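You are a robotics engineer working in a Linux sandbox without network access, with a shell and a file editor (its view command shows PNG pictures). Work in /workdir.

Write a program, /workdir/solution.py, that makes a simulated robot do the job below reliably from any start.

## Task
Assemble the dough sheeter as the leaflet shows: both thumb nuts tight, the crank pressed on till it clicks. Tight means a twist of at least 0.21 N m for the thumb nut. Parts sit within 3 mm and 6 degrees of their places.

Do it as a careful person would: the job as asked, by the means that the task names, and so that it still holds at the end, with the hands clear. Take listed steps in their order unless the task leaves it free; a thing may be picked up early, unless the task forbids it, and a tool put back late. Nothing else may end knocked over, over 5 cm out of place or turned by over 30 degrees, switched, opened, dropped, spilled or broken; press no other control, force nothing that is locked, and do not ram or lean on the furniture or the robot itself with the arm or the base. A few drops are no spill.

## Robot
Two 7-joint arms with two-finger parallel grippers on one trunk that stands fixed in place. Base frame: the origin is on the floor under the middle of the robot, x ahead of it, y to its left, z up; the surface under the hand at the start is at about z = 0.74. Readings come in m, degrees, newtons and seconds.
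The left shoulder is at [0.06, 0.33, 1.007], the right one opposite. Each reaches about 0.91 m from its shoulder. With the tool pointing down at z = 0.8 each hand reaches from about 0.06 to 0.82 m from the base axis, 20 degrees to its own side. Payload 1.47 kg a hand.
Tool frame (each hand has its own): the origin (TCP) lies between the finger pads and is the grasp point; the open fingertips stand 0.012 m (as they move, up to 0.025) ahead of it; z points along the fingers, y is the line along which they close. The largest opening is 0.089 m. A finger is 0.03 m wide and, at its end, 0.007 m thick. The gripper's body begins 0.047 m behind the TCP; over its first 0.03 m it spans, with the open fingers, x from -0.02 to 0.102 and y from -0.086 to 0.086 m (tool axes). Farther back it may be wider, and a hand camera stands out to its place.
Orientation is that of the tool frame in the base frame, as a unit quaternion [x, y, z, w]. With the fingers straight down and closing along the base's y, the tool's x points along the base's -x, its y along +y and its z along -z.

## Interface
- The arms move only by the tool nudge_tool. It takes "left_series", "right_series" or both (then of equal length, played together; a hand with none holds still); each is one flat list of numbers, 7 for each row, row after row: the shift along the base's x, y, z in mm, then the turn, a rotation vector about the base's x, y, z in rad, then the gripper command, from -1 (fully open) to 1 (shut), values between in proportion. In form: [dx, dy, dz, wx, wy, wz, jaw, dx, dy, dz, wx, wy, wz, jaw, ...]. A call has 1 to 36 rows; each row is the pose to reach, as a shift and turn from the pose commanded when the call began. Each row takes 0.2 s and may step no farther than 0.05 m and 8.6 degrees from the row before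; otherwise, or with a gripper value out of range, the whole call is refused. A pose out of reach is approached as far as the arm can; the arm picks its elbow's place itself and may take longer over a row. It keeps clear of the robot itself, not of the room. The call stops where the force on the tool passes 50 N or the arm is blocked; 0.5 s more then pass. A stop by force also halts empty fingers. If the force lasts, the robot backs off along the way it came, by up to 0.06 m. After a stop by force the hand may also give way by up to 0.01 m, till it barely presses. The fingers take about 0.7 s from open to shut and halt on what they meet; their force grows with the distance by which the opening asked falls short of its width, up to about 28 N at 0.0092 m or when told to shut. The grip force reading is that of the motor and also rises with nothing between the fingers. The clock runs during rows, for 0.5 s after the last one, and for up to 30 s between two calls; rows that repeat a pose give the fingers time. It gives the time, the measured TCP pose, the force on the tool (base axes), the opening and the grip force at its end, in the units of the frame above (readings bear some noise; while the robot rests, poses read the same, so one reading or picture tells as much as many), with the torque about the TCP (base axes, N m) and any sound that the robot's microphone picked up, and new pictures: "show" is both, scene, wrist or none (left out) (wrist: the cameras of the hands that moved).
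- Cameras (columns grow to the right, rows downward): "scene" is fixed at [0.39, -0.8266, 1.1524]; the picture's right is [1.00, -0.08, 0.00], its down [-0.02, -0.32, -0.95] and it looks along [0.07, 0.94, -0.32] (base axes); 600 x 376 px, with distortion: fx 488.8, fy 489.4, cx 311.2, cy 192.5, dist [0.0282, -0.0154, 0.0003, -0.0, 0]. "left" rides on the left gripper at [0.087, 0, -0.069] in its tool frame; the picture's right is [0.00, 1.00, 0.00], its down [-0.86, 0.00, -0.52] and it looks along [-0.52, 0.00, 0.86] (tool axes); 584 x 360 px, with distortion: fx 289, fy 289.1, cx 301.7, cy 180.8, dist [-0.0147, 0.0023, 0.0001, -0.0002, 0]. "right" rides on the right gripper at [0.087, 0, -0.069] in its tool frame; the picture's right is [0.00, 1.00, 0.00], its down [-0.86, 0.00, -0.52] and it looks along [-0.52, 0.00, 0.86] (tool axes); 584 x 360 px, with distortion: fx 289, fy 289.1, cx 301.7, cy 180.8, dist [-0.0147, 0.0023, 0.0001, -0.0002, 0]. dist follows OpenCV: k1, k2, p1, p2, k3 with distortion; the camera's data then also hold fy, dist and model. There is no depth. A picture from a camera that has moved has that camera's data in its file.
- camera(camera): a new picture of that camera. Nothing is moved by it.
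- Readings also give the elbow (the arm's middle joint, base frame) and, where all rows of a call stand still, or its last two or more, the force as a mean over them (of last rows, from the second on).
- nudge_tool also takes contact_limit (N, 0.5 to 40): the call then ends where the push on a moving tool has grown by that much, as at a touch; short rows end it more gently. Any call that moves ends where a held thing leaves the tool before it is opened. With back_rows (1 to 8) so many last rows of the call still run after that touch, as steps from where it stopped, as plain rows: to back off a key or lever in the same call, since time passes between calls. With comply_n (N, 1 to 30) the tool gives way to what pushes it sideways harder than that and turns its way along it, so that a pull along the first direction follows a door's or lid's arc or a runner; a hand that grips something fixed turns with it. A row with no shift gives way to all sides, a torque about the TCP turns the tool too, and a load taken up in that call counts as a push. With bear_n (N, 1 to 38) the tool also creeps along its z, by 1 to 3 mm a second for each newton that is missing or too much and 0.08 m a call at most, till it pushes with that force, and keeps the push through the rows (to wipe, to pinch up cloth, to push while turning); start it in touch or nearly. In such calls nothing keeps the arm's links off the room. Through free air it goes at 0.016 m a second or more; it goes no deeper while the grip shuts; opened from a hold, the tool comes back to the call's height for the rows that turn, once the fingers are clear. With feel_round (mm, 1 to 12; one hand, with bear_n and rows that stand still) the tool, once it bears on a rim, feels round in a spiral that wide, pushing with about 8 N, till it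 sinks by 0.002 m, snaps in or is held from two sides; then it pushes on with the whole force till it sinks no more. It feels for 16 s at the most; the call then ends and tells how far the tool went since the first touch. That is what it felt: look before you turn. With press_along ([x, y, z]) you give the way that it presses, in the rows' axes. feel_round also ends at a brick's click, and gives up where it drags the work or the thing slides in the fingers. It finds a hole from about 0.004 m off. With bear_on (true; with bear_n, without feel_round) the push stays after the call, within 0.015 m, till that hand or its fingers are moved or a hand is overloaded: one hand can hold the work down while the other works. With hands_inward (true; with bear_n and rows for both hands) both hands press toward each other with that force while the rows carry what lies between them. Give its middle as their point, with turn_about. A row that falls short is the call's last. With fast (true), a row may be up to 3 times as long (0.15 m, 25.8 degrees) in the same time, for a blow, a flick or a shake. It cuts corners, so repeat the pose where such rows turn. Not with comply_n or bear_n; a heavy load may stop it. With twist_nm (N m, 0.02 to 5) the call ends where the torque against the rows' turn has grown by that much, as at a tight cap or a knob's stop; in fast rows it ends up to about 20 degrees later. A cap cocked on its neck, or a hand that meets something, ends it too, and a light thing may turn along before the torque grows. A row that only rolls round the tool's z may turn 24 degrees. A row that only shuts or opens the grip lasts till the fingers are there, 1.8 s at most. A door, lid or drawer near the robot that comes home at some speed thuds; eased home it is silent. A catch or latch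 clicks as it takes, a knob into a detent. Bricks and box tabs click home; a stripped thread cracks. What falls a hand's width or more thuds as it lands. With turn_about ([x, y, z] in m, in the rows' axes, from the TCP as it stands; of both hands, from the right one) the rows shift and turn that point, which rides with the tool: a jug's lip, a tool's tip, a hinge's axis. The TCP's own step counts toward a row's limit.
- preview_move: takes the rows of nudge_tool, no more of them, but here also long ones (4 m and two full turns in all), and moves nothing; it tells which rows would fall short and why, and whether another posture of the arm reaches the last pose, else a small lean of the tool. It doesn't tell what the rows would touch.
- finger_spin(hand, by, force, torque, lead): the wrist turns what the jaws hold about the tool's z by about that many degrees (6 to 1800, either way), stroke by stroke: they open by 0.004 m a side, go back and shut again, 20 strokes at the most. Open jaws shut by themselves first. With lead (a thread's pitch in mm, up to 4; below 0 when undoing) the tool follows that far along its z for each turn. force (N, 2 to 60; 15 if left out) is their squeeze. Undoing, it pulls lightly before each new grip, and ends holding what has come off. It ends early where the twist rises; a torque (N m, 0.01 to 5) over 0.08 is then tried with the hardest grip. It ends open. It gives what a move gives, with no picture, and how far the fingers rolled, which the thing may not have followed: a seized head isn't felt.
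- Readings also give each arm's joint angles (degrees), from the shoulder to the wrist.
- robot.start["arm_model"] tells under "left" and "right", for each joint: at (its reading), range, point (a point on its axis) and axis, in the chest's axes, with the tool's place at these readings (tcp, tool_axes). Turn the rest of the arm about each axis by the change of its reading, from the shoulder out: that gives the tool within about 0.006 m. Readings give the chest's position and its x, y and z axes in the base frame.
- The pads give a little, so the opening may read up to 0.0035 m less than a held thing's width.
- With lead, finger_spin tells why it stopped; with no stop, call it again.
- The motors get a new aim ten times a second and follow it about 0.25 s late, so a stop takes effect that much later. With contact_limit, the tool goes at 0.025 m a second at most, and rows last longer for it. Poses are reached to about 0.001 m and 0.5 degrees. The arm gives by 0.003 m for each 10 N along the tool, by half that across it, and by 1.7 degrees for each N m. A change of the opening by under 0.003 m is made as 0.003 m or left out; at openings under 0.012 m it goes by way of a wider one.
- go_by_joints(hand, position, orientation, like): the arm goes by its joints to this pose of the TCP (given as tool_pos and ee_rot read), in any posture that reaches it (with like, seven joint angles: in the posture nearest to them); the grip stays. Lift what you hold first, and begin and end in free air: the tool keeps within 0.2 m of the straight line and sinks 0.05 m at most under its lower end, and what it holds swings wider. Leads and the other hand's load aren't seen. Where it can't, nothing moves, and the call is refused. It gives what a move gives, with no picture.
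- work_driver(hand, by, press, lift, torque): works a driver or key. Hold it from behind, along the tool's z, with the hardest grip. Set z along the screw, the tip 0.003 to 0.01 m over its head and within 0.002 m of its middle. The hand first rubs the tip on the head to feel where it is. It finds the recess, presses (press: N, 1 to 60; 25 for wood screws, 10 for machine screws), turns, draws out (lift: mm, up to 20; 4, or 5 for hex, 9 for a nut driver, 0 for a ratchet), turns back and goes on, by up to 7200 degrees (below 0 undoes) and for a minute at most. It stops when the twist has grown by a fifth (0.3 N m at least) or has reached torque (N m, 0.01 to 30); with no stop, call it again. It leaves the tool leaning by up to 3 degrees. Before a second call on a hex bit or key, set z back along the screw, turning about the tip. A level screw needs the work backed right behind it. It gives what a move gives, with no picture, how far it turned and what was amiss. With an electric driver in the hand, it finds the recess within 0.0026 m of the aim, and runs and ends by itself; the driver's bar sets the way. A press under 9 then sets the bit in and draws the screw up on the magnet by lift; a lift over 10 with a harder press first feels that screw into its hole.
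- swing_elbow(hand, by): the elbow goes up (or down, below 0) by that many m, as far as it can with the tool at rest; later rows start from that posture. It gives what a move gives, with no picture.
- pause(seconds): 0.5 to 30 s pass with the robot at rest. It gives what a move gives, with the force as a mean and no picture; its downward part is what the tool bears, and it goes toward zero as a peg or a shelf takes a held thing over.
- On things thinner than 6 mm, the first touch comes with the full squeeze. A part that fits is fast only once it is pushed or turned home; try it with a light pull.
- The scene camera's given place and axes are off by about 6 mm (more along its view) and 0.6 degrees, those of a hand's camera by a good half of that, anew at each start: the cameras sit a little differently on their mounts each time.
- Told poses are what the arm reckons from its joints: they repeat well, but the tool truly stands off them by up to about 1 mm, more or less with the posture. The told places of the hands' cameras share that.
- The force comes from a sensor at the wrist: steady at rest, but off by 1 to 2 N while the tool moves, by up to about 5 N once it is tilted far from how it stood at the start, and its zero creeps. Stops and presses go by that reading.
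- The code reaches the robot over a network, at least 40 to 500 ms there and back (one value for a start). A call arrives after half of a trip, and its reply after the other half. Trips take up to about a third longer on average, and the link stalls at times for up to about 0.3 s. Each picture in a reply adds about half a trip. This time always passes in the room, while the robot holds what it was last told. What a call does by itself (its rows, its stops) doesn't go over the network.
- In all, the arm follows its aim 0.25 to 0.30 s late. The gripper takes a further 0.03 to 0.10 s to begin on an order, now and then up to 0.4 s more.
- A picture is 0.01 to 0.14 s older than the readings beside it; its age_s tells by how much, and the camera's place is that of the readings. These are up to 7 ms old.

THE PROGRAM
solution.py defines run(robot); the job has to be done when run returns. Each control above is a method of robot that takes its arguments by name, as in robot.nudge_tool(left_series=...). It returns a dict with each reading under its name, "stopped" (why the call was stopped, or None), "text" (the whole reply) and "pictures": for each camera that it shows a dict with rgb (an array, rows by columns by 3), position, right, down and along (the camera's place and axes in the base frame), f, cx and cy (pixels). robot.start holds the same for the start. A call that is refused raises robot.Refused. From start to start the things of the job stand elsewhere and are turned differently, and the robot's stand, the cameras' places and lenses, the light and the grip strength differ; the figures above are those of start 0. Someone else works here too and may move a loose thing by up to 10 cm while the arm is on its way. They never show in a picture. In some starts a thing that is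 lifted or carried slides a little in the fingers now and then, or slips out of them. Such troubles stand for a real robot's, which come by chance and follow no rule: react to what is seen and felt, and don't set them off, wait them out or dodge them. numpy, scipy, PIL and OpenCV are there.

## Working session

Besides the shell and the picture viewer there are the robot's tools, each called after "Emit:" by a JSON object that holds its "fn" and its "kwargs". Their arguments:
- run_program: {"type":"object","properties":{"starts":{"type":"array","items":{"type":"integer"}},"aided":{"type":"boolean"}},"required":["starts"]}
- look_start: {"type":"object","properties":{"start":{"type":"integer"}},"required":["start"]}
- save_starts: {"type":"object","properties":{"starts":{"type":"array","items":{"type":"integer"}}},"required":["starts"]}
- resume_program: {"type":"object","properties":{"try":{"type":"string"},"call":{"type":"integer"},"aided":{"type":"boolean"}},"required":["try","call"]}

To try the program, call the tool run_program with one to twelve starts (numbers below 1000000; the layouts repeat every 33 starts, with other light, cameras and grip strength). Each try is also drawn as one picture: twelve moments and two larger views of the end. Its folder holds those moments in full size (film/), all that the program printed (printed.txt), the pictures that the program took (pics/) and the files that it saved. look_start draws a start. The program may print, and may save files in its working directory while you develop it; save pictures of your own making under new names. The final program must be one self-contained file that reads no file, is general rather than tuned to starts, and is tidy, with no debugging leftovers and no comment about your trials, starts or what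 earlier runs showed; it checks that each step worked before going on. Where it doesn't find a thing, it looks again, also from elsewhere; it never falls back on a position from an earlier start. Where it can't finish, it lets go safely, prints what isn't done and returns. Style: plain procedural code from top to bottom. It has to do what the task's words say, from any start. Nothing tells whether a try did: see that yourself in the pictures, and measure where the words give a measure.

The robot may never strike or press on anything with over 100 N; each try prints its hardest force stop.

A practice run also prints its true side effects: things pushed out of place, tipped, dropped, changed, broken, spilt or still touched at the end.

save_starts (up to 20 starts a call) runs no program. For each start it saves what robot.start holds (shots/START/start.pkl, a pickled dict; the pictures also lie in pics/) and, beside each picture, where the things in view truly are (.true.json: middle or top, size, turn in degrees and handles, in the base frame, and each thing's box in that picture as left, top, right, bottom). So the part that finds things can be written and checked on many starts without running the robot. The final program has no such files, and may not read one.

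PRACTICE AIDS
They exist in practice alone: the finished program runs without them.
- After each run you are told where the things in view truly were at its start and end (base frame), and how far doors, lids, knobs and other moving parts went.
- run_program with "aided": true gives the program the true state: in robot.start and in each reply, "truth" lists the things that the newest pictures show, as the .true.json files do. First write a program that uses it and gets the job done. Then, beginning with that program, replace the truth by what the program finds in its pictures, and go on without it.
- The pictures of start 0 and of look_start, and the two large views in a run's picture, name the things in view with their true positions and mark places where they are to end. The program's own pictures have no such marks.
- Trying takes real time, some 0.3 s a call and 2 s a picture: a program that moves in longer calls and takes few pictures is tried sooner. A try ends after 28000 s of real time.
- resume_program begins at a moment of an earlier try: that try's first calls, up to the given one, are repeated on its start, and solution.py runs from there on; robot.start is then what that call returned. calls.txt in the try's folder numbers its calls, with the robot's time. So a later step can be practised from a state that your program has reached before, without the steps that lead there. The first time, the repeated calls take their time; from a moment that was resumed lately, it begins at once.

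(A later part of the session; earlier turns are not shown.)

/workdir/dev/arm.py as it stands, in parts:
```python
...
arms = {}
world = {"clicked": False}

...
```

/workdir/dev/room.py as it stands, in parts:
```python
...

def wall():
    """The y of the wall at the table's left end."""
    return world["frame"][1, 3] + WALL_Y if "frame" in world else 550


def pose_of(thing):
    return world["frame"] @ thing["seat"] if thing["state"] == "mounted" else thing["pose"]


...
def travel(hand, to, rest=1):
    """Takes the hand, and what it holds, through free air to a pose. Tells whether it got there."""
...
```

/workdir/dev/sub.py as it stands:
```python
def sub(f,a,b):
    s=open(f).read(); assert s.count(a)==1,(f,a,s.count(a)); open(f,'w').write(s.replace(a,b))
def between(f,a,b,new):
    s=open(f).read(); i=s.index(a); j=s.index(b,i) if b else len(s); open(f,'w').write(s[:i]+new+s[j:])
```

View /workdir/runs/025_start130/film/09_928s.png

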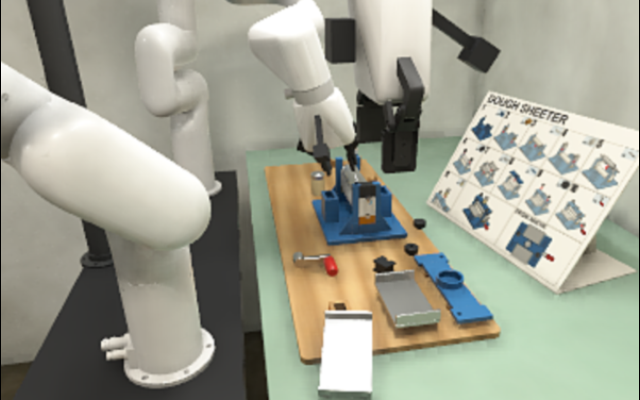

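```bash
cd /workdir/dev; cat fit.py see.py
```

```text
from arm import *

# ----------------------------------------------------------------------------------------------------------------
# Fitting poses to pictures
# ----------------------------------------------------------------------------------------------------------------


def spread(mm, degrees):
    """The weight of a belief in a pose that is good to so many mm and degrees (one figure or one for each axis)."""
    return np.diag(1 / np.r_[np.ones(3) * mm, np.ones(3) * np.radians(degrees)] ** 2)


def edge_terms(view, shape, T, index, reach):
    points, gain, offset, strength = edge_offsets(view, shape, T, index, reach)
    return points, gain, offset, strength / (1 + (2.5 * offset / reach) ** 2) ** 2


def fit(shape, T, views, reaches, belief, others=()):
    """Moves a shape from pose T till its edges lie on those of the views. Returns the pose and the share that do."""
    start, share = T, 0.0
    for k, reach in enumerate(reaches):
        if k % 2 == 0:
            seen = [(view, index) for view in views if len(index := seen_edges(view, shape, T, others)) > 4]
        if not seen:
            return T, 0.0
        H, b, found = belief.copy(), -belief @ twist_between(start, T), []
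        for view, index in seen:
            points, gain, offset, weight = edge_terms(view, shape, T, index, reach)
            J = np.c_[gain, np.cross(points - T[:3, 3], gain)]
            H, b = H + J.T @ (J * weight[:, None]) / reach, b + J.T @ (weight * offset) / reach
            found.append(weight)
        T, share = twisted(T, np.linalg.solve(H, b)), np.concatenate(found).mean()
    return T, share


def calibrate(hand, views, sightings):
    """Finds how the hand's camera really sits on its mount, and the frame's pose, from where each view shows it."""
    shape, count, start = SHAPES["frame"], len(views), sightings[0]
    mount, frame = np.zeros(6), pose(start[:3, 3], swing(start[:3, 2], Z) @ start[:3, :3])
    slips = np.array([twist_between(view["told"], frame @ inverse(T) @ view["eye"])
                      for view, T in zip(views, sightings)])
    beliefs = [spread((3, 3, 6), 0.5), spread(20, (0.1, 0.1, 5))] + [spread(0.4, 0.08)] * count
    start = frame
    for reach in (4, 4, 3, 3, 2, 2, 1.5, 1.5):
        H, b = np.zeros((12 + 6 * count,) * 2), np.zeros(12 + 6 * count)
        for k, (belief, value) in enumerate(zip(beliefs, [mount, twist_between(start, frame), *slips])):
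            H[6 * k:6 * k + 6, 6 * k:6 * k + 6], b[6 * k:6 * k + 6] = belief, -belief @ value
        for k, view in enumerate(views):
            view["eye"] = twisted(view["told"] @ twisted(np.eye(4), mount), slips[k])
            points, gain, offset, weight = edge_terms(view, shape, frame, seen_edges(view, shape, frame), reach)
            lever, axes = np.cross(points - view["eye"][:3, 3], gain), view["told"][:3, :3]
            J = np.c_[-gain @ axes, -lever @ axes, gain, np.cross(points - frame[:3, 3], gain), -gain, -lever]
            columns = np.r_[:12, 12 + 6 * k:18 + 6 * k]
            H[np.ix_(columns, columns)] += J.T @ (J * weight[:, None]) / reach ** 2
            b[columns] += J.T @ (weight * offset) / reach ** 2
        step = np.linalg.solve(H, b)
        mount, frame, slips = mount + step[:6], twisted(frame, step[6:12]), slips + step[12:].reshape(count, 6)
    arms[hand]["mount"] = twisted(np.eye(4), mount)
    for view in views:
        view["eye"] = view["told"] @ arms[hand]["mount"]
    return frame, abs(slips * (1, 1, 1, 250, 250, 250)).max()


def looking_at(target, turn, pitch, distance):
    """The tool pose whose camera looks at a point: turned about z from ahead, pitched up from straight down."""
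    axes = rot(Z, turn) @ rot(Y, 31.2 - pitch) @ DOWN
    return pose(target - axes @ (CAMERA[:3, 3] + distance * CAMERA[:3, 2]), axes)
from room import *

# ----------------------------------------------------------------------------------------------------------------
# Finding things in pictures, by their colours and edges
# ----------------------------------------------------------------------------------------------------------------

# Colours are told against the board's wood, as coolness, greenness and brightness: (share, middle, spread).
COLOUR_AXES = np.array([[-0.52, -0.33, 0.85], [-0.85, 1.37, -0.52], [0, 1, 0]], np.float32).T
COLOURS = {
    "wood": [(0.85, (0, 0, 0.02), (0.037, 0.015, 0.14)), (0.15, (-0.03, -0.014, -0.4), (0.08, 0.025, 0.35))],
    "green": [(0.85, (0.38, 0.175, 0.16), (0.025, 0.022, 0.16)), (0.15, (0.34, 0.18, -0.25), (0.045, 0.032, 0.3))],
    "blue": [(0.5, (0.97, 0.26, -0.36), (0.07, 0.05, 0.3)), (0.4, (0.74, 0.12, -0.35), (0.12, 0.06, 0.4)),
             (0.1, (1.17, 0.41, -0.93), (0.12, 0.09, 0.35))],
    "brass": [(0.4, (-1.17, 0.37, -0.83), (0.35, 0.14, 0.3)), (0.35, (-0.61, 0.22, -0.38), (0.14, 0.07, 0.3)),
              (0.25, (-0.3, 0.17, 0.1), (0.18, 0.07, 0.4))],
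    "dark": [(0.5, (0.4, 0.01, -0.8), (0.04, 0.025, 0.27)), (0.4, (0.16, -0.01, -1.4), (0.13, 0.045, 0.37)),
             (0.1, (0.37, 0.08, -1.3), (0.07, 0.07, 0.4))],
    "white": [(0.4, (0.37, 0.01, 0.4), (0.03, 0.015, 0.15)), (0.3, (0.3, 0.01, -0.05), (0.05, 0.025, 0.2)),
              (0.3, (0.2, 0.01, -0.3), (0.1, 0.035, 0.3))],
    "steel": [(0.4, (0.4, 0, 0.3), (0.03, 0.018, 0.25)), (0.25, (0.36, 0.03, -0.02), (0.025, 0.025, 0.13)),
              (0.15, (0.1, -0.01, -0.3), (0.11, 0.025, 0.2)), (0.2, (0.33, 0.05, -0.28), (0.06, 0.055, 0.3)),
              (0.03, (0.33, 0.03, -0.9), (0.04, 0.025, 0.35))],
    "flour": [(0.6, (0.02, 0.042, -0.24), (0.05, 0.023, 0.18)), (0.4, (0.15, 0.065, 0.1), (0.05, 0.03, 0.25))],
    "red": [(1.0, (-0.3, -0.8, -1.0), (0.2, 0.22, 0.35))],
    "print": [(0.7, (0.35, 0.0, 0.2), (0.05, 0.03, 0.3)), (0.3, (0.55, 0.08, -0.4), (0.25, 0.1, 0.5))],
}
TABLE_FRONT, SAMPLES = -228.0, (64, 200)
DIRECTIONS = np.array([(np.sqrt(1 - z * z) * np.cos(2.39996 * k), np.sqrt(1 - z * z) * np.sin(2.39996 * k), z)
                       for k, z in enumerate(np.linspace(-0.997, 0.997, 300))], np.float32)
chance = np.random.default_rng(0)


def read_colours(view):
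    """Adds to a view how well each pixel fits each colour."""
    features = np.log(view["image"] + 4) @ COLOUR_AXES
    wood, some = world.get(("wood", view["hand"]), np.array([-0.41, 0.02, 4.9])), features[::3, ::3].reshape(-1, 3)
    for radius in (0.14, 0.1, 0.07):
        near = (np.hypot(some[:, 0] - wood[0], 2.5 * (some[:, 1] - wood[1])) < radius) & (some[:, 2] > 4.2)
        wood = np.median(some[near], axis=0) if near.sum() > 800 else wood
    world["wood", view["hand"]] = wood
    features = cv2.split(features - wood.astype(np.float32))
    view["likeness"] = {
        colour: sum(np.float32(share / np.prod(widths)) * (1 + sum(
            ((f - np.float32(m)) / np.float32(w)) ** 2 for f, m, w in zip(features, middle, widths)) / 12) ** -7.5
            for share, middle, widths in blobs).astype(np.float16) for colour, blobs in COLOURS.items()}


def read_edges(view):
    """Adds to a view maps of its edges by their direction, widely and narrowly blurred."""
    gx, gy = (cv2.Sobel(view["image"], cv2.CV_32F, k, 1 - k, scale=0.125) for k in (1, 0))
    xx, yy, xy = (gx * gx).sum(axis=2), (gy * gy).sum(axis=2), (gx * gy).sum(axis=2)
    slope, angle = np.sqrt((xx + yy + np.hypot(xx - yy, 2 * xy)) / 2), np.arctan2(2 * xy, xx - yy) / 2
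    across, pixels = np.dstack([np.cos(angle), np.sin(angle)]), all_pixels(view)
    peak = (slope >= sample(slope, pixels + across)) & (slope >= sample(slope, pixels - across))
    strength = peak * slope ** 2 / (slope ** 2 + (2 + 0.03 * view["image"].mean(axis=2)) ** 2)
    layers = [strength * np.sin(angle - np.float32(k * np.pi / 8)) ** 6 for k in range(8)]
    view["lines"] = [np.array([np.clip(cv2.GaussianBlur(layer, (0, 0), blur) * (620 * blur), 0, 255)
                               for layer in layers]).astype(np.uint8) for blur in (2.8, 1.1)]


def all_pixels(view):
    return np.dstack(np.meshgrid(*(np.arange(n, dtype=np.float32) for n in view["image"].shape[1::-1])))


def paint_of(name, piece):
    return PAINT[name][min(piece, len(PAINT[name]) - 1)]


def scene(view, known, favour=3.0):
    """A view with what the known bodies make of it: their depth, and how well each pixel does without a new thing.

    favour tells how much they are preferred where a new thing would have the same colour.
    """
    if "lines" not in view:
        read_colours(view)
        read_edges(view)
    pixels, likeness = all_pixels(view), {colour: np.float32(fits) for colour, fits in view["likeness"].items()}
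    depth, expected = np.full(pixels.shape[:2], 3000, np.float32), np.zeros(pixels.shape[:2], np.float32)
    for shape, T in known:
        back = inverse(T)
        eye = apply(back, view["eye"][:3, 3])
        for k, (piece, planes) in enumerate(zip(shape["pieces"], np.split(shape["planes"], shape["starts"][1:]))):
            corners, z = project(view, apply(T, piece))
            low, high = (np.clip(v, 0, pixels.shape[1::-1]).astype(int)
                         for v in (corners.min(axis=0), corners.max(axis=0) + 2))
            cells = np.s_[low[1]:high[1], low[0]:high[0]]
            if z.max() > 20 and (high > low).all():
                ways = rays(view, pixels[cells]).reshape(-1, 3) @ T[:3, :3]
                hit = np.concatenate([ray_hits({"planes": planes, "starts": [0]}, eye, eye + ways[first:first + 8000])
                                      for first in range(0, len(ways), 8000)]).reshape(depth[cells].shape)
                nearer = hit < depth[cells]
                depth[cells][nearer] = hit[nearer]
                expected[cells][nearer] = likeness[paint_of(shape["name"], k)][cells][nearer]
    blind = view["covered"].copy()
    if "frame" in world:
        blind |= apply(inverse(world["frame"]), on_level(view, pixels, TABLE))[..., 0] < TABLE_FRONT
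    otherwise = (0.5 * (likeness["wood"] + likeness["green"]) + 0.03 * sum(likeness.values()) + 0.2
                 + favour * cv2.dilate(expected, np.ones((2, 2))))
    return view | {"depth": np.where(view["covered"], 0, depth), "blind": blind, "otherwise": otherwise,
                   "known": known}


def evidence(seen, colour):
    """For each pixel of a scene, from -127 to 127: does it show something new in this colour?"""
    if colour not in seen:
        odds = np.log((np.float32(seen["likeness"][colour]) + 0.01) / seen["otherwise"])
        seen[colour] = np.where(seen["blind"], 0, 127 * np.tanh(odds / 2.5)).round().astype(np.int8)
    return seen[colour]


@functools.cache
def templates(name, count):
    """For each direction of view: points on the shape's visible faces and edges, and the area and length of these."""
    shape, colours, draw = SHAPES[name], sorted(set(PAINT[name])), np.random.default_rng(0)
    centre, edges, rows = middle_of(name), shape["edges"], []
    for way in DIRECTIONS:
        eye, side = centre + way * max(300, 2.5 * shape["radius"]), swing(Z, way)
        outline = (shape["corners"] - centre) @ side[:, :2]
        low, size = 1.1 * outline.min(axis=0), 1.1 * np.ptp(outline, axis=0)
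        aims = centre + (low + size * (np.arange(4 * count)[:, None] * (0.7548777, 0.5698403) % 1)) @ side[:, :2].T
        shares = ray_hits(shape, eye, aims)
        hits = np.flatnonzero(np.isfinite(shares.min(axis=1)))
        faces = np.resize(hits, count)
        facing = np.einsum("nk,nfk->nf", eye - edges[:, 0], edges[:, 2:]) > 0
        index = np.flatnonzero(np.where(shape["rounded"], facing[:, 0] != facing[:, 1], True))
        index = index[ray_hits(shape, eye, edges[index, 0]).min(axis=1) >= 1]
        worth = np.linalg.norm(np.cross(edges[index, 1], way), axis=1)
        worth *= np.where(facing[index, 0] != facing[index, 1], 1, 0.6)
        rims = index[np.searchsorted(np.cumsum(worth), (np.arange(count) + draw.random()) / count * worth.sum())]
        rows.append((np.vstack([eye + (aims[faces] - eye) * shares[faces].min(axis=1)[:, None], edges[rims, 0],
                                edges[rims, 0] + edges[rims, 1]]),
                     [colours.index(paint_of(name, k)) for k in shares[faces].argmin(axis=1)],
                     size.prod() * len(hits) / (4 * count), worth.sum() * shape["step"]))
    points, paints, areas, lengths = (np.array(column) for column in zip(*rows))
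    return points.astype(np.float32), paints, areas, lengths, colours


def judge(name, poses, scenes, sharp=1, paint=1.0):
    """How well a shape at each pose explains the scenes, and the most that it could earn with what is in sight."""
    count = SAMPLES[sharp]
    points, paints, areas, lengths, colours = templates(name, count)
    earned, possible = np.zeros(len(poses)), np.zeros(len(poses))
    for seen in scenes:
        local = (inverse(seen["eye"]) @ poses).astype(np.float32)
        way = -np.einsum("nij,ni->nj", local[:, :3, :3], local[:, :3, :3] @ middle_of(name) + local[:, :3, 3])
        k = (way.astype(np.float32) @ DIRECTIONS.T).argmax(axis=1)
        x, y, z = (local[:, :3, :3] @ points[k].transpose(0, 2, 1) + local[:, :3, 3:]).transpose(1, 0, 2)
        K, (height, width) = seen["K"].astype(np.float32), seen["depth"].shape
        u, v = (a / np.maximum(z, 1) * K[i, i] + (K[i, 2] + 0.5) for i, a in enumerate((x, y)))
        faces, rims, tips = (np.s_[:, n * count:(n + 1) * count] for n in range(3))
        turn = np.rint(np.arctan2(v[tips] - v[rims], u[tips] - u[rims]) * (8 / np.pi)).astype(np.int32) % 8
        u, v, z = (a[:, :2 * count] for a in (u, v, z))
        cell = np.clip(v, 0, height - 1).astype(np.int32) * width + np.clip(u, 0, width - 1).astype(np.int32)
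        shown = (u > 2) & (u < width - 2) & (v > 2) & (v < height - 2) & (z < seen["depth"].ravel()[cell] + 5)
        colour = sum(evidence(seen, c).ravel()[cell[faces]] * (paints[k] == n)
                     for n, c in enumerate(colours)) / np.float32(127)
        line = seen["lines"][sharp].ravel()[turn * (width * height) + cell[rims]] / np.float32(255)
        nearness = np.sqrt(300 / np.maximum(z[:, 0], 100)) / count
        area, length = nearness * areas[k] * paint / 7, nearness * lengths[k]
        earned += area * (colour * shown[faces]).sum(axis=1) + length * ((line - 0.25) * shown[rims]).sum(axis=1)
        possible += (area * (shown[faces] & ~seen["blind"].ravel()[cell[faces]]).sum(axis=1)
                     + 0.75 * length * shown[rims].sum(axis=1))
    return earned, possible


def ground(points):
    """The height of the table, the board or the frame's foot under the points."""
    if "frame" not in world:
        return np.full(points.shape[:-1], TABLE + BOARD_THICK + 3)
    x, y, _ = np.moveaxis(apply(inverse(world["frame"]), points), -1, 0)
    return board_level() + np.where((abs(x + 25) > 152) | (abs(y) > 417), -BOARD_THICK,
                                    np.where((abs(x) < 81) & (abs(y) < 104), 13.8, 0))


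def settled(name, poses, flat):
    """The poses, with the flat ones put down on the ground and the others kept from sinking into it."""
    if name == "frame" and not flat.any():
        return poses
    corners = SHAPES[name]["corners"]
    corners = apply_each(poses, corners[::1 + len(corners) // 40])
    gap = (corners[..., 2] - ground(corners)).min(axis=1)
    poses = poses.copy()
    poses[:, 2, 3] -= np.where(flat, gap, np.minimum(gap + 2, 0))
    return poses


def jiggled(poses, centre, twists):
    turns = Rotation.from_rotvec(twists[:, 3:]).as_matrix() @ poses[:, :3, :3]
    moved = poses.copy()
    moved[:, :3, :3] = turns
    moved[:, :3, 3] += twists[:, :3] + (poses[:, :3, :3] - turns) @ centre
    return moved


def climb(name, poses, flat, scenes, stages):
    """Improves many guesses at once by small random changes, keeping fewer of them from stage to stage."""
    centre, size = middle_of(name), min(SHAPES[name]["radius"], 70)
    for count, step, sharp in stages:
        merit = judge(name, poses, scenes, sharp)[0]
        order = np.argsort(-merit * np.where(flat, 1.03, 1))
        order = order[np.argsort(np.where(flat[order], np.cumsum(flat[order]), np.cumsum(~flat[order])))][:count]
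        poses, flat, merit = poses[order], flat[order], merit[order]
        tries = max(3, 240 // len(poses))
        for _ in range(4):
            level = np.repeat(flat, tries)
            twists = chance.normal(size=(len(level), 6)) * (chance.random((len(level), 6)) < 0.6) * step
            twists[:, 3:] *= 1.5 / size
            twists[level, 3:5] = 0
            new = settled(name, jiggled(np.repeat(poses, tries, axis=0), centre, twists), level)
            gains = judge(name, new, scenes, sharp)[0].reshape(-1, tries)
            better = gains.max(axis=1) > merit
            poses[better] = new[(np.arange(len(poses)) * tries + gains.argmax(axis=1))[better]]
            merit = np.maximum(merit, gains.max(axis=1))
    return poses, flat, merit


def guesses(name, seed, count):
    """Poses round a point: lying flat on one of the shape's sides, or leaning any way."""
    rests = np.array([swing(down, -Z) for down in RESTS[name]])[chance.integers(len(RESTS[name]), size=count)]
    flat = (np.arange(count) % 2 == 0) | (name in ("frame", "leaflet"))
    lean = chance.normal(size=(count, 3)) * (~flat * chance.choice((0.02, 0.2, 0.5), count))[:, None]
    turns = (Rotation.from_rotvec(np.outer(chance.random(count) * 2 * np.pi, Z))
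             * Rotation.from_rotvec(lean)).as_matrix() @ rests
    key = SHAPES[name]["pieces"][-1].mean(axis=0) if name == "crank handle" else middle_of(name)
    poses = np.tile(np.eye(4), (count, 1, 1))
    poses[:, :3, :3] = turns
    poses[:, :3, 3] = seed - turns @ key + chance.normal(size=(count, 3)) * (*[SHAPES[name]["radius"] / 7] * 2, 4)
    return settled(name, poses, flat), flat


def polished(name, T, flat, scenes):
    belief = spread((3, 3, 1), (0.2, 0.2, 8)) if flat else spread(3, 6)
    return fit(SHAPES[name], T, scenes, (3, 2.5, 2, 2, 1.5, 1.5), belief, scenes[0]["known"])[0]


def search(name, seed, scenes, thorough=False):
    """The best pose for a shape near a point, what it earns, and which share that is of what it could."""
    size = np.sqrt(SHAPES[name]["radius"] / 25)
    stages = [(240, 4 * size, 0), (160, 2.5, 0)] if thorough else [(90, 4 * size, 0)]
    poses, flat, merit = climb(name, *guesses(name, seed, 4000 if thorough else 1500), scenes,
                               stages + [(40, 2.5 * size, 0), (20, 1.5, 0), (12, 1, 1)])
    best = [np.where(flat == kind, merit, -1e6).argmax() for kind in np.unique(flat)]
    poses = np.array([poses[k] @ T for k in best for T in [np.eye(4), *LOOKALIKES.get(name, ())]])
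    flat = np.repeat(flat[best], len(poses) // len(best))
    if not flat.all():
        poses, flat = np.concatenate([poses, poses[flat]]), np.r_[flat, ~flat[flat]]
    poses, flat, merit = climb(name, settled(name, poses, flat), flat, scenes,
                               [(len(poses), 2.5, 0), (len(poses), 1.2, 1), (6, 0.6, 1)])
    poses = np.array([polished(name, T, level, scenes) for T, level in zip(poses, flat)])
    earned, possible = judge(name, poses, scenes)
    k = (earned * np.where(flat, 1.04, 1)).argmax()
    return {"name": name, "pose": poses[k], "flat": flat[k], "merit": earned[k],
            "share": earned[k] / (possible[k] + 30)}


def seeds(name, scenes, middle, reach, heights):
    """Points in a square at which the scenes agree that there is a patch in the shape's colour, the clearest first."""
    narrowest = min(np.ptp(SHAPES[name]["corners"], axis=0)[:2])
    size = {"crank handle": 16, "frame": 130, "leaflet": 130}.get(name, narrowest)
    colours = PAINT[name][-1:] if name == "crank handle" else set(PAINT[name])
    x, y = (np.arange(middle[k] - reach[k], middle[k] + reach[k], 4.0) for k in (0, 1))
    grid = np.stack(np.meshgrid(x, y, [0.0], indexing="ij"), axis=-1)[:, :, 0]
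    grid[..., 2] = ground(grid)
    layers = []
    for height in heights:
        total, count = np.zeros(grid.shape[:2], np.float32), np.zeros(grid.shape[:2], np.float32)
        for seen in scenes:
            pixels, depth = project(seen, grid + Z * height)
            shown = in_picture(seen, pixels) & (depth < sample(seen["depth"], pixels))
            value = sample(np.max([evidence(seen, colour) for colour in colours], axis=0) / np.float32(127), pixels)
            total, count = total + shown * value, count + shown * abs(value)
        layers.append(cv2.GaussianBlur(total / (count + 0.7), (0, 0), size / 14))
    best, height = np.max(layers, axis=0), np.array(heights)[np.argmax(layers, axis=0)]
    peaks = (best > 0.05) & (best == cv2.dilate(best, np.ones((2 * int(size / 5) + 1,) * 2)))
    return (grid + Z * height[..., None])[peaks][np.argsort(-best[peaks])]


def showing(scenes, point, most=4):
    """The scenes that show a point best."""
    def clearness(seen):
        pixels, depth = project(seen, point + box((-10, 10), (-10, 10), (0, 10))[None])
        return (in_picture(seen, pixels) & (depth < sample(seen["depth"], pixels) + 10)).mean() / depth.mean()
    return sorted([seen for seen in scenes if clearness(seen) > 0], key=clearness, reverse=True)[:most]


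def overlap(a, b):
    shares = []
    for outer, inner in ((a, b), (b, a)):
        points = apply(inverse(outer["pose"]) @ inner["pose"], SHAPES[inner["name"]]["edges"][:, 0])
        shares.append((depth_outside(SHAPES[outer["name"]], points) < 2).mean())
    return max(shares)


def find(views, names, middle, reach, heights=(12, 25, 45)):
    """Looks for parts in a rectangle round a point, the big ones first, and adds those it finds to the things."""
    names, found = list(names), []
    for big, enough, spare in ((True, 0.45, 2), (True, 0.33, 4), (False, 0.45, 2), (False, 0.28, 5)):
        wanted = sorted({name for name in names if (SHAPES[name]["radius"] > 50) == big})
        scenes = [scene(view, bodies()) for view in views if wanted]
        finds = [search(name, seed, showing(scenes, seed)) for name in wanted
                 for seed in seeds(name, scenes, middle, reach, heights)[:names.count(name) + spare]]
        for thing in sorted(finds, key=lambda f: -f["merit"] * f["share"]):
            if (thing["name"] in names and thing["share"] > enough and all(overlap(thing, f) < 0.1 for f in found)
                    and abs(thing["pose"][1, 3] - world["frame"][1, 3]) < WALL_Y):
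                names.remove(thing["name"])
                found.append(thing | {"state": "loose"})
                things.append(found[-1])
    return found


def doubt(name, T, poses):
    """What poses lose in share for being far from T; things sink more readily than they move sideways."""
    shift = apply_each(poses, middle_of(name)[None])[:, 0] - apply(T, middle_of(name))
    turn = np.linalg.norm(poses[:, :3, :3] - T[:3, :3], axis=(1, 2))
    return 0.09 * np.tanh(np.linalg.norm(shift * (0.22, 0.22, 0.06), axis=1)) + 0.12 * np.tanh(4 * turn)


def refind(name, T, scenes, wide, narrow, axes=np.eye(3)):
    """Finds a shape again near a pose, and the share of it that the scenes bear out.

    wide and narrow tell how far off it may be and how far it likely is, in mm along the axes and degrees round them.
    """
    turn, shape, known = np.kron(np.eye(2), axes), SHAPES[name], scenes[0]["known"]
    scale, belief = np.r_[wide[:3], np.radians(wide[3:])], turn @ spread(narrow[:3], narrow[3:]) @ turn.T
    starts = [T, fit(shape, T, scenes, (12, 10, 8, 6), belief / 4, known)[0]]
    for paint in (1.0, 0.25, 0.05):
        poses, most = T[None], judge(name, T[None], scenes, 0, paint)[1] + 30
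        for count, shrink, sharp in ((1200, 1, 0), (500, 0.3, 0), (300, 0.12, 1), (200, 0.05, 1)):
            twists = chance.normal(size=(count, 6)) * (chance.random((count, 6)) < 0.55) * scale * shrink @ turn.T
            parents = poses[chance.integers(len(poses), size=count)]
            poses = np.concatenate([poses, jiggled(parents, middle_of(name), twists)])
            poses = poses[np.argsort(doubt(name, T, poses) - judge(name, poses, scenes, sharp, paint)[0] / most)[:10]]
        starts.append(poses[0])
    fits = [fit(shape, start, scenes, (4, 3, 3, 2, 2, 1.5, 1.5), belief, known) for start in starts]
    poses, on_edges = (np.array(column) for column in zip(*fits))
    earned, possible = judge(name, poses, scenes, 1, 0.5)
    shares = (earned / (possible.max() + 30) + on_edges) / 2
    k = (shares - doubt(name, T, poses)).argmax()
    return poses[k], shares[k]
```

```bash
cd /workdir/runs; for d in 023_* 024_* 025_*; do [ -f $d/log.txt ] && echo $d $(grep -c "travel.*False" $d/log.txt) $(grep -c "passed its limit" $d/log.txt) $(grep END $d/log.txt); done; for s in 107 115 124 126 129; do echo == $s; grep -A9 "brace:" 025_start$s/log.txt | cut -c1-230; done
```

```text
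023_start75 0 0 737 1722 END real 1638.27 cpu 252.55
023_start76 0 0 702 1574 END real 1512.83 cpu 235.29
023_start87 1 0 673 1640 END real 1600.73 cpu 191.52
023_start88 2 0 779 1548 END real 1491.14 cpu 178.50
023_start89 0 0 939 1870 END real 1750.08 cpu 229.15
023_start94 2 0 705 1632 END real 1529.24 cpu 190.14
024_start121 0 0 753 1663 END real 2576.48 cpu 214.43
024_start74 1 0 339 606 END real 1378.54 cpu 149.44
024_start77 0 0 686 1647 END real 2608.22 cpu 233.15
024_start78 0 0
024_start79 0 0
024_start82 0 0
024_start84 0 0 841 1856 END real 2749.45 cpu 268.04
024_start91 0 0
024_start93 0 0
024_start96 0 0
024_start97 0 0
024_start98 0 0 690 1738 END real 2675.07 cpu 224.13
025_start107 1 0 676 1691 END real 1619.70 cpu 183.61 MB 388
025_start115 1 0 859 1992 END real 1980.30 cpu 264.57 MB 381
025_start124 0 0 632 1554 END real 1569.11 cpu 175.57 MB 408
025_start126 0 0 931 1815 END real 1901.10 cpu 273.55 MB 391
025_start129 1 0 751 1652 END real 1580.52 cpu 194.12 MB 387
025_start130 40 14 664 1242 END real 1369.46 cpu 196.87 MB 387
== 107
 619 1565   brace:
 624 1576    >>  TOUCH left at [-0.0 114.1 140.5] F [0.1 1.5 0.4] w 0.00
 624 1576    bear: left [-0.0 -1.0 -0.0] 8
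 625 1578     >>   left at [-0.0 114.0 140.5] F [-2.8 10.2 3.1] w 0.00
 625 1578    =bear None
 625 1578   =brace None
 625 1578   press_crank:
 626 1582    >>  heard: snap | stopped in row 13 (right hand): TOUCH left at [0.1 114.0 140.5] F [-2.4 10.2 2.6] w 0.00 right at [28.5 -122.2 124.5] F [0.1 -2.7 -0.3] w 11.30
 627 1583   =press_crank True
 628 1585   jaws right 18.20 -> 17.70 F [-0.3 -3.8 0.2]
== 115
 774 1807   brace:
 778 1817    >>  TOUCH left at [0.4 113.9 139.9] F [1.0 1.6 0.7] w 0.00
 778 1817    bear: left [-0.0 -1.0 -0.0] 8
 779 1820     >>   left at [0.3 113.7 140.0] F [1.7 9.6 1.4] w 0.00
 779 1820    =bear None
 779 1820   =brace None
 779 1820   press_crank:
 780 1823    >>  heard: snap | stopped in row 13 (right hand): TOUCH left at [0.2 113.8 140.0] F [1.9 10.0 1.4] w 0.00 right at [27.4 -121.9 124.9] F [0.0 -2.3 -0.5] w 11.20
 781 1824   =press_crank True
 782 1826   jaws right 18.20 -> 17.50 F [0.1 -3.3 0.2]
== 124
 580 1436   brace:
 586 1448    >>  TOUCH left at [0.9 115.2 140.0] F [-0.7 0.9 -0.2] w 0.00
 586 1448    bear: left [-0.0 -1.0 0.0] 8
 587 1450     >>   left at [0.9 115.0 140.0] F [-3.0 10.0 1.7] w 0.00
 587 1450    =bear None
 587 1450   =brace None
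 587 1450   press_crank:
 588 1454    >>  heard: snap | stopped in row 15 (right hand): TOUCH left at [0.9 115.0 140.0] F [-3.0 9.9 1.8] w 0.00 right at [28.8 -121.6 119.7] F [-1.3 -1.4 -2.9] w 11.10
 589 1455   =press_crank True
 590 1457   jaws right 18.20 -> 18.10 F [0.2 -2.8 1.1]
== 126
 862 1691   brace:
 868 1701    >>  TOUCH left at [0.5 113.5 140.2] F [-0.9 1.6 0.5] w 0.00
 868 1701    bear: left [-0.0 -1.0 0.0] 8
 869 1703     >>   left at [0.6 113.4 140.1] F [-3.6 11.1 4.0] w 0.00
 869 1703    =bear None
 869 1703   =brace None
 869 1703   press_crank:
 870 1706    >>  heard: snap | stopped in row 12 (right hand): TOUCH left at [0.7 113.4 140.1] F [-2.5 8.5 2.9] w 0.00 right at [26.2 -122.3 125.5] F [-0.5 -3.1 -2.4] w 11.20
 871 1707   =press_crank True
 872 1708   jaws right 18.20 -> 17.70 F [-0.7 -2.7 -0.5]
== 129
 702 1558   brace:
 707 1568    >>  TOUCH left at [0.3 115.2 141.1] F [0.0 1.0 -0.1] w 0.00
 707 1568    bear: left [-0.0 -1.0 -0.0] 8
 708 1571     >>   left at [0.3 115.1 141.1] F [-2.9 10.1 1.9] w 0.00
 708 1571    =bear None
 708 1571   =brace None
 708 1571   press_crank:
 709 1575    >>  heard: snap | stopped in row 15 (right hand): TOUCH left at [0.4 115.1 141.1] F [-2.5 10.1 1.6] w 0.00 right at [27.5 -121.8 124.4] F [-0.1 -2.5 -2.1] w 11.20
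 710 1576   =press_crank True
 711 1577   jaws right 18.20 -> 17.60 F [1.0 -2.6 0.1]
```

```bash
cd /workdir/runs; for d in 023_start87 023_start88 023_start94 024_start74 025_start107 025_start115 025_start129; do echo == $d; grep -B3 -A1 "travel.*False" $d/log.txt | cut -c1-270; done
```

```text
== 023_start87
 451  880  =pick_up True
 451  880  set_down: left <-40.1 279.8 13.5|91 52 -91>
 455  889   >>  stopped in row 9 (left hand): the held thing left the tool left at [-7.2 269.2 101.4] F [-0.9 -0.8 0.1] w 0.00
 455  889   travel left <-30.0 297.3 56.6|139 80 -37> -> False
 455  889  =set_down None
== 023_start88
 214  360   falls_short left [-6.7 42.5 18.4 81.3 -15.4 58.5 -75.0] <0.0 0.0 179.3|127 -127 -0> left hand would fall short: row 13, 14 (row 13: the arm is stretched; short by 0.024 m and 0.0 degrees; no clear posture reaches the last pose from here; it does with the too
 216  366   by_joints left <-138.7 296.5 345.3|180 -10 -0> -> None
 216  366   straighten left -> None
 218  370   travel left <0.0 0.0 179.3|127 -127 -0> -> False
 219  370   refind white roller (219) [0.0 -0.5 -0.8 0.6 0.1 0.2] 0.45 err[-0.6 -1.8 2.8]t89
--
 468  752   falls_short right [-2.5 36.3 -7.2 89.4 5.1 54.9 -11.4] <52.7 -57.8 151.7|-180 0 -0> right hand would fall short: row 15, 16 (row 15: the arm is stretched; short by 0.022 m and 0.0 degrees; no clear posture reaches the last pose from here; it does with the to
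 470  756   by_joints right <-138.2 -378.0 345.9|180 -13 -0> -> None
 470  756   straighten right -> None
 471  760   travel right <52.7 -57.8 151.7|180 -0 -0> -> False
 472  760   refind feed plate (472) [0.2 -0.2 0.6 -0.3 -0.4 0.2] 0.43 err[-0.2 -0.3 0.7]t1
== 023_start94
 456  838   falls_short right [-0.8 -35.3 -19.6 126.1 -11.2 87.8 -16.7] <-253.5 174.8 37.5|-156 -1 -90> right hand would fall short: row 25, 26, 27, 28, 29, 30 (row 25: the arm would meet the other arm; short by 0.016 m and 0.0 degrees; another posture of the arm reache
 458  841   by_joints right <-146.2 -459.9 347.3|174 -45 0> -> None
 458  841   straighten right -> None
 460  850   travel right <-253.5 174.8 37.5|-156 -1 -90> -> False
 460  850  =pick_up False
--
 669 1562  put_in: left <0.0 0.0 160.0|0 0 0>
 669 1562   choose_goal left <0.0 0.0 160.0|0 0 0> -> (<0.0 -0.0 160.0|-0 0 90>, 0.00)
 671 1564   >>  stopped in row 3 (left hand): the held thing left the tool left at [-86.9 226.5 97.0] F [0.2 2.0 0.7] w 0.00
 671 1564   travel left <0.0 10.7 221.0|110 110 -30> -> False
 671 1564   line_up left <0.0 0.0 160.0|0 0 0> -> None
== 024_start74
 131  221  =pick_up True
 131  221  set_down: left <-10.0 -230.0 9.0|-0 0 -90>
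 133  223   >>  heard: thud | stopped in row 4 (left hand): the held thing left the tool left at [-192.3 340.5 105.2] F [-0.3 0.5 -0.1] w 0.00
 133  223   travel left <-22.0 -230.0 58.1|166 -0 69> -> False
 133  223  =set_down None
== 025_start107
 429  871  put_in: right <-59.5 0.0 69.0|0 0 0>
 429  871   choose_goal right <-59.5 0.0 69.0|0 0 0> -> (<-59.5 0.0 69.0|0 0 0>, 0.00)
 431  875   >>  heard: thud | stopped in row 15 (right hand): the held thing left the tool right at [-45.1 -81.7 207.0] F [-0.4 0.4 -0.1] w 0.00
 431  875   travel right <-59.2 57.7 151.3|180 -0 -0> -> False
 431  875   line_up right <-59.5 0.0 69.0|0 0 0> -> None
== 025_start115
 329  643  put_in: right <0.0 85.0 78.0|0 0 0>
 329  643   choose_goal right <0.0 85.0 78.0|0 0 0> -> (<0.0 85.0 78.0|-0 180 0>, 8.30)
 332  651   >>  stopped in row 4 (right hand): the held thing left the tool right at [0.9 83.6 197.1] F [0.4 0.0 -0.5] w 0.00
 332  651   travel right <0.2 85.0 197.2|-0 180 0> -> False
 332  651   line_up right <0.0 85.0 78.0|0 0 0> -> None
== 025_start129
 593 1186   falls_short right [1.9 -36.1 -21.4 126.1 -12.3 87.9 -15.5] <-250.5 191.3 40.3|156 -1 90> right hand would fall short: row 27, 28, 29, 30 (row 27: the arm would meet the other arm; short by 0.018 m and 0.0 degrees; another posture of the arm reaches the last 
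 595 1189   by_joints right <-244.4 -460.4 347.1|174 -45 0> -> None
 595 1189   straighten right -> None
 597 1201   travel right <-250.5 191.3 40.3|156 -1 90> -> False
 597 1201  =pick_up False
```

```bash
cd /workdir/dev; mkdir -p v25; cp geo.py parts.py arm.py fit.py room.py see.py plan.py find.py job.py dbg.py v25/; cat sub.py; cat > e1.py <<'E'
from sub import *
sub('arm.py','world = {"clicked": False}','world = {"clicked": False, "bumped": False, "wall": 550.0}')
between('room.py','def wall():','def pose_of','')
s=open('room.py').read().replace('wall()','world["wall"]'); open('room.py','w').write(s)
s=open('dbg.py').read().replace('wall()','world["wall"]'); open('dbg.py','w').write(s)
E
grep -n "wall()" *.py | grep -v "^v" | cut -c1-170
```

```text
def sub(f,a,b):
    s=open(f).read(); assert s.count(a)==1,(f,a,s.count(a)); open(f,'w').write(s.replace(a,b))
def between(f,a,b,new):
    s=open(f).read(); i=s.index(a); j=s.index(b,i) if b else len(s); open(f,'w').write(s[:i]+new+s[j:])
dbg.py:39:                if 'frame' in world and wall()-1000*r['left_elbow'][1]<ELBOW_BULK+8: log('ELBOW',wall()-1000*r['left_elbow'][1])
e1.py:3:between('room.py','def wall():','def pose_of','')
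e1.py:4:s=open('room.py').read().replace('wall()','world["wall"]'); open('room.py','w').write(s)
e1.py:5:s=open('dbg.py').read().replace('wall()','world["wall"]'); open('dbg.py','w').write(s)
room.py:16:def wall():
room.py:101:    clear = (outline[..., 1].max(axis=1) < wall() - 30) & ((outline[..., 1] * SIDES[hand]).min(axis=1) > -330)
room.py:102:    clear &= np.maximum(forearm[:, 0, 1] + 125, points[:, 3, 1] + ELBOW_BULK + 15) < wall()
room.py:133:    across[1:-1, 1, 3] -= eased(apply_each(across, HAND_OUTLINE)[..., 1].max(axis=1) - (wall() - 30), 12)[1:-1].clip(0)
room.py:153:    if wall() - arm["points"][0, 1] < 330:
room.py:168:    place[1] = min(place[1], wall() - 280)
room.py:170:    glide(hand, line(arm["aim"], high) + line(high, shifted(high, Y * min(0, wall() - 280 - high[1, 3]))))
room.py:189:        if wall() - arm["elbow"][1] < ELBOW_BULK + 25:
room.py:194:        room = wall() - arm["elbow"][1] - ELBOW_BULK
room.py:228:    to = pose((330, min(480 * SIDES[hand], wall() - 190), 1090), rot(Z, 180) @ DOWN)
```

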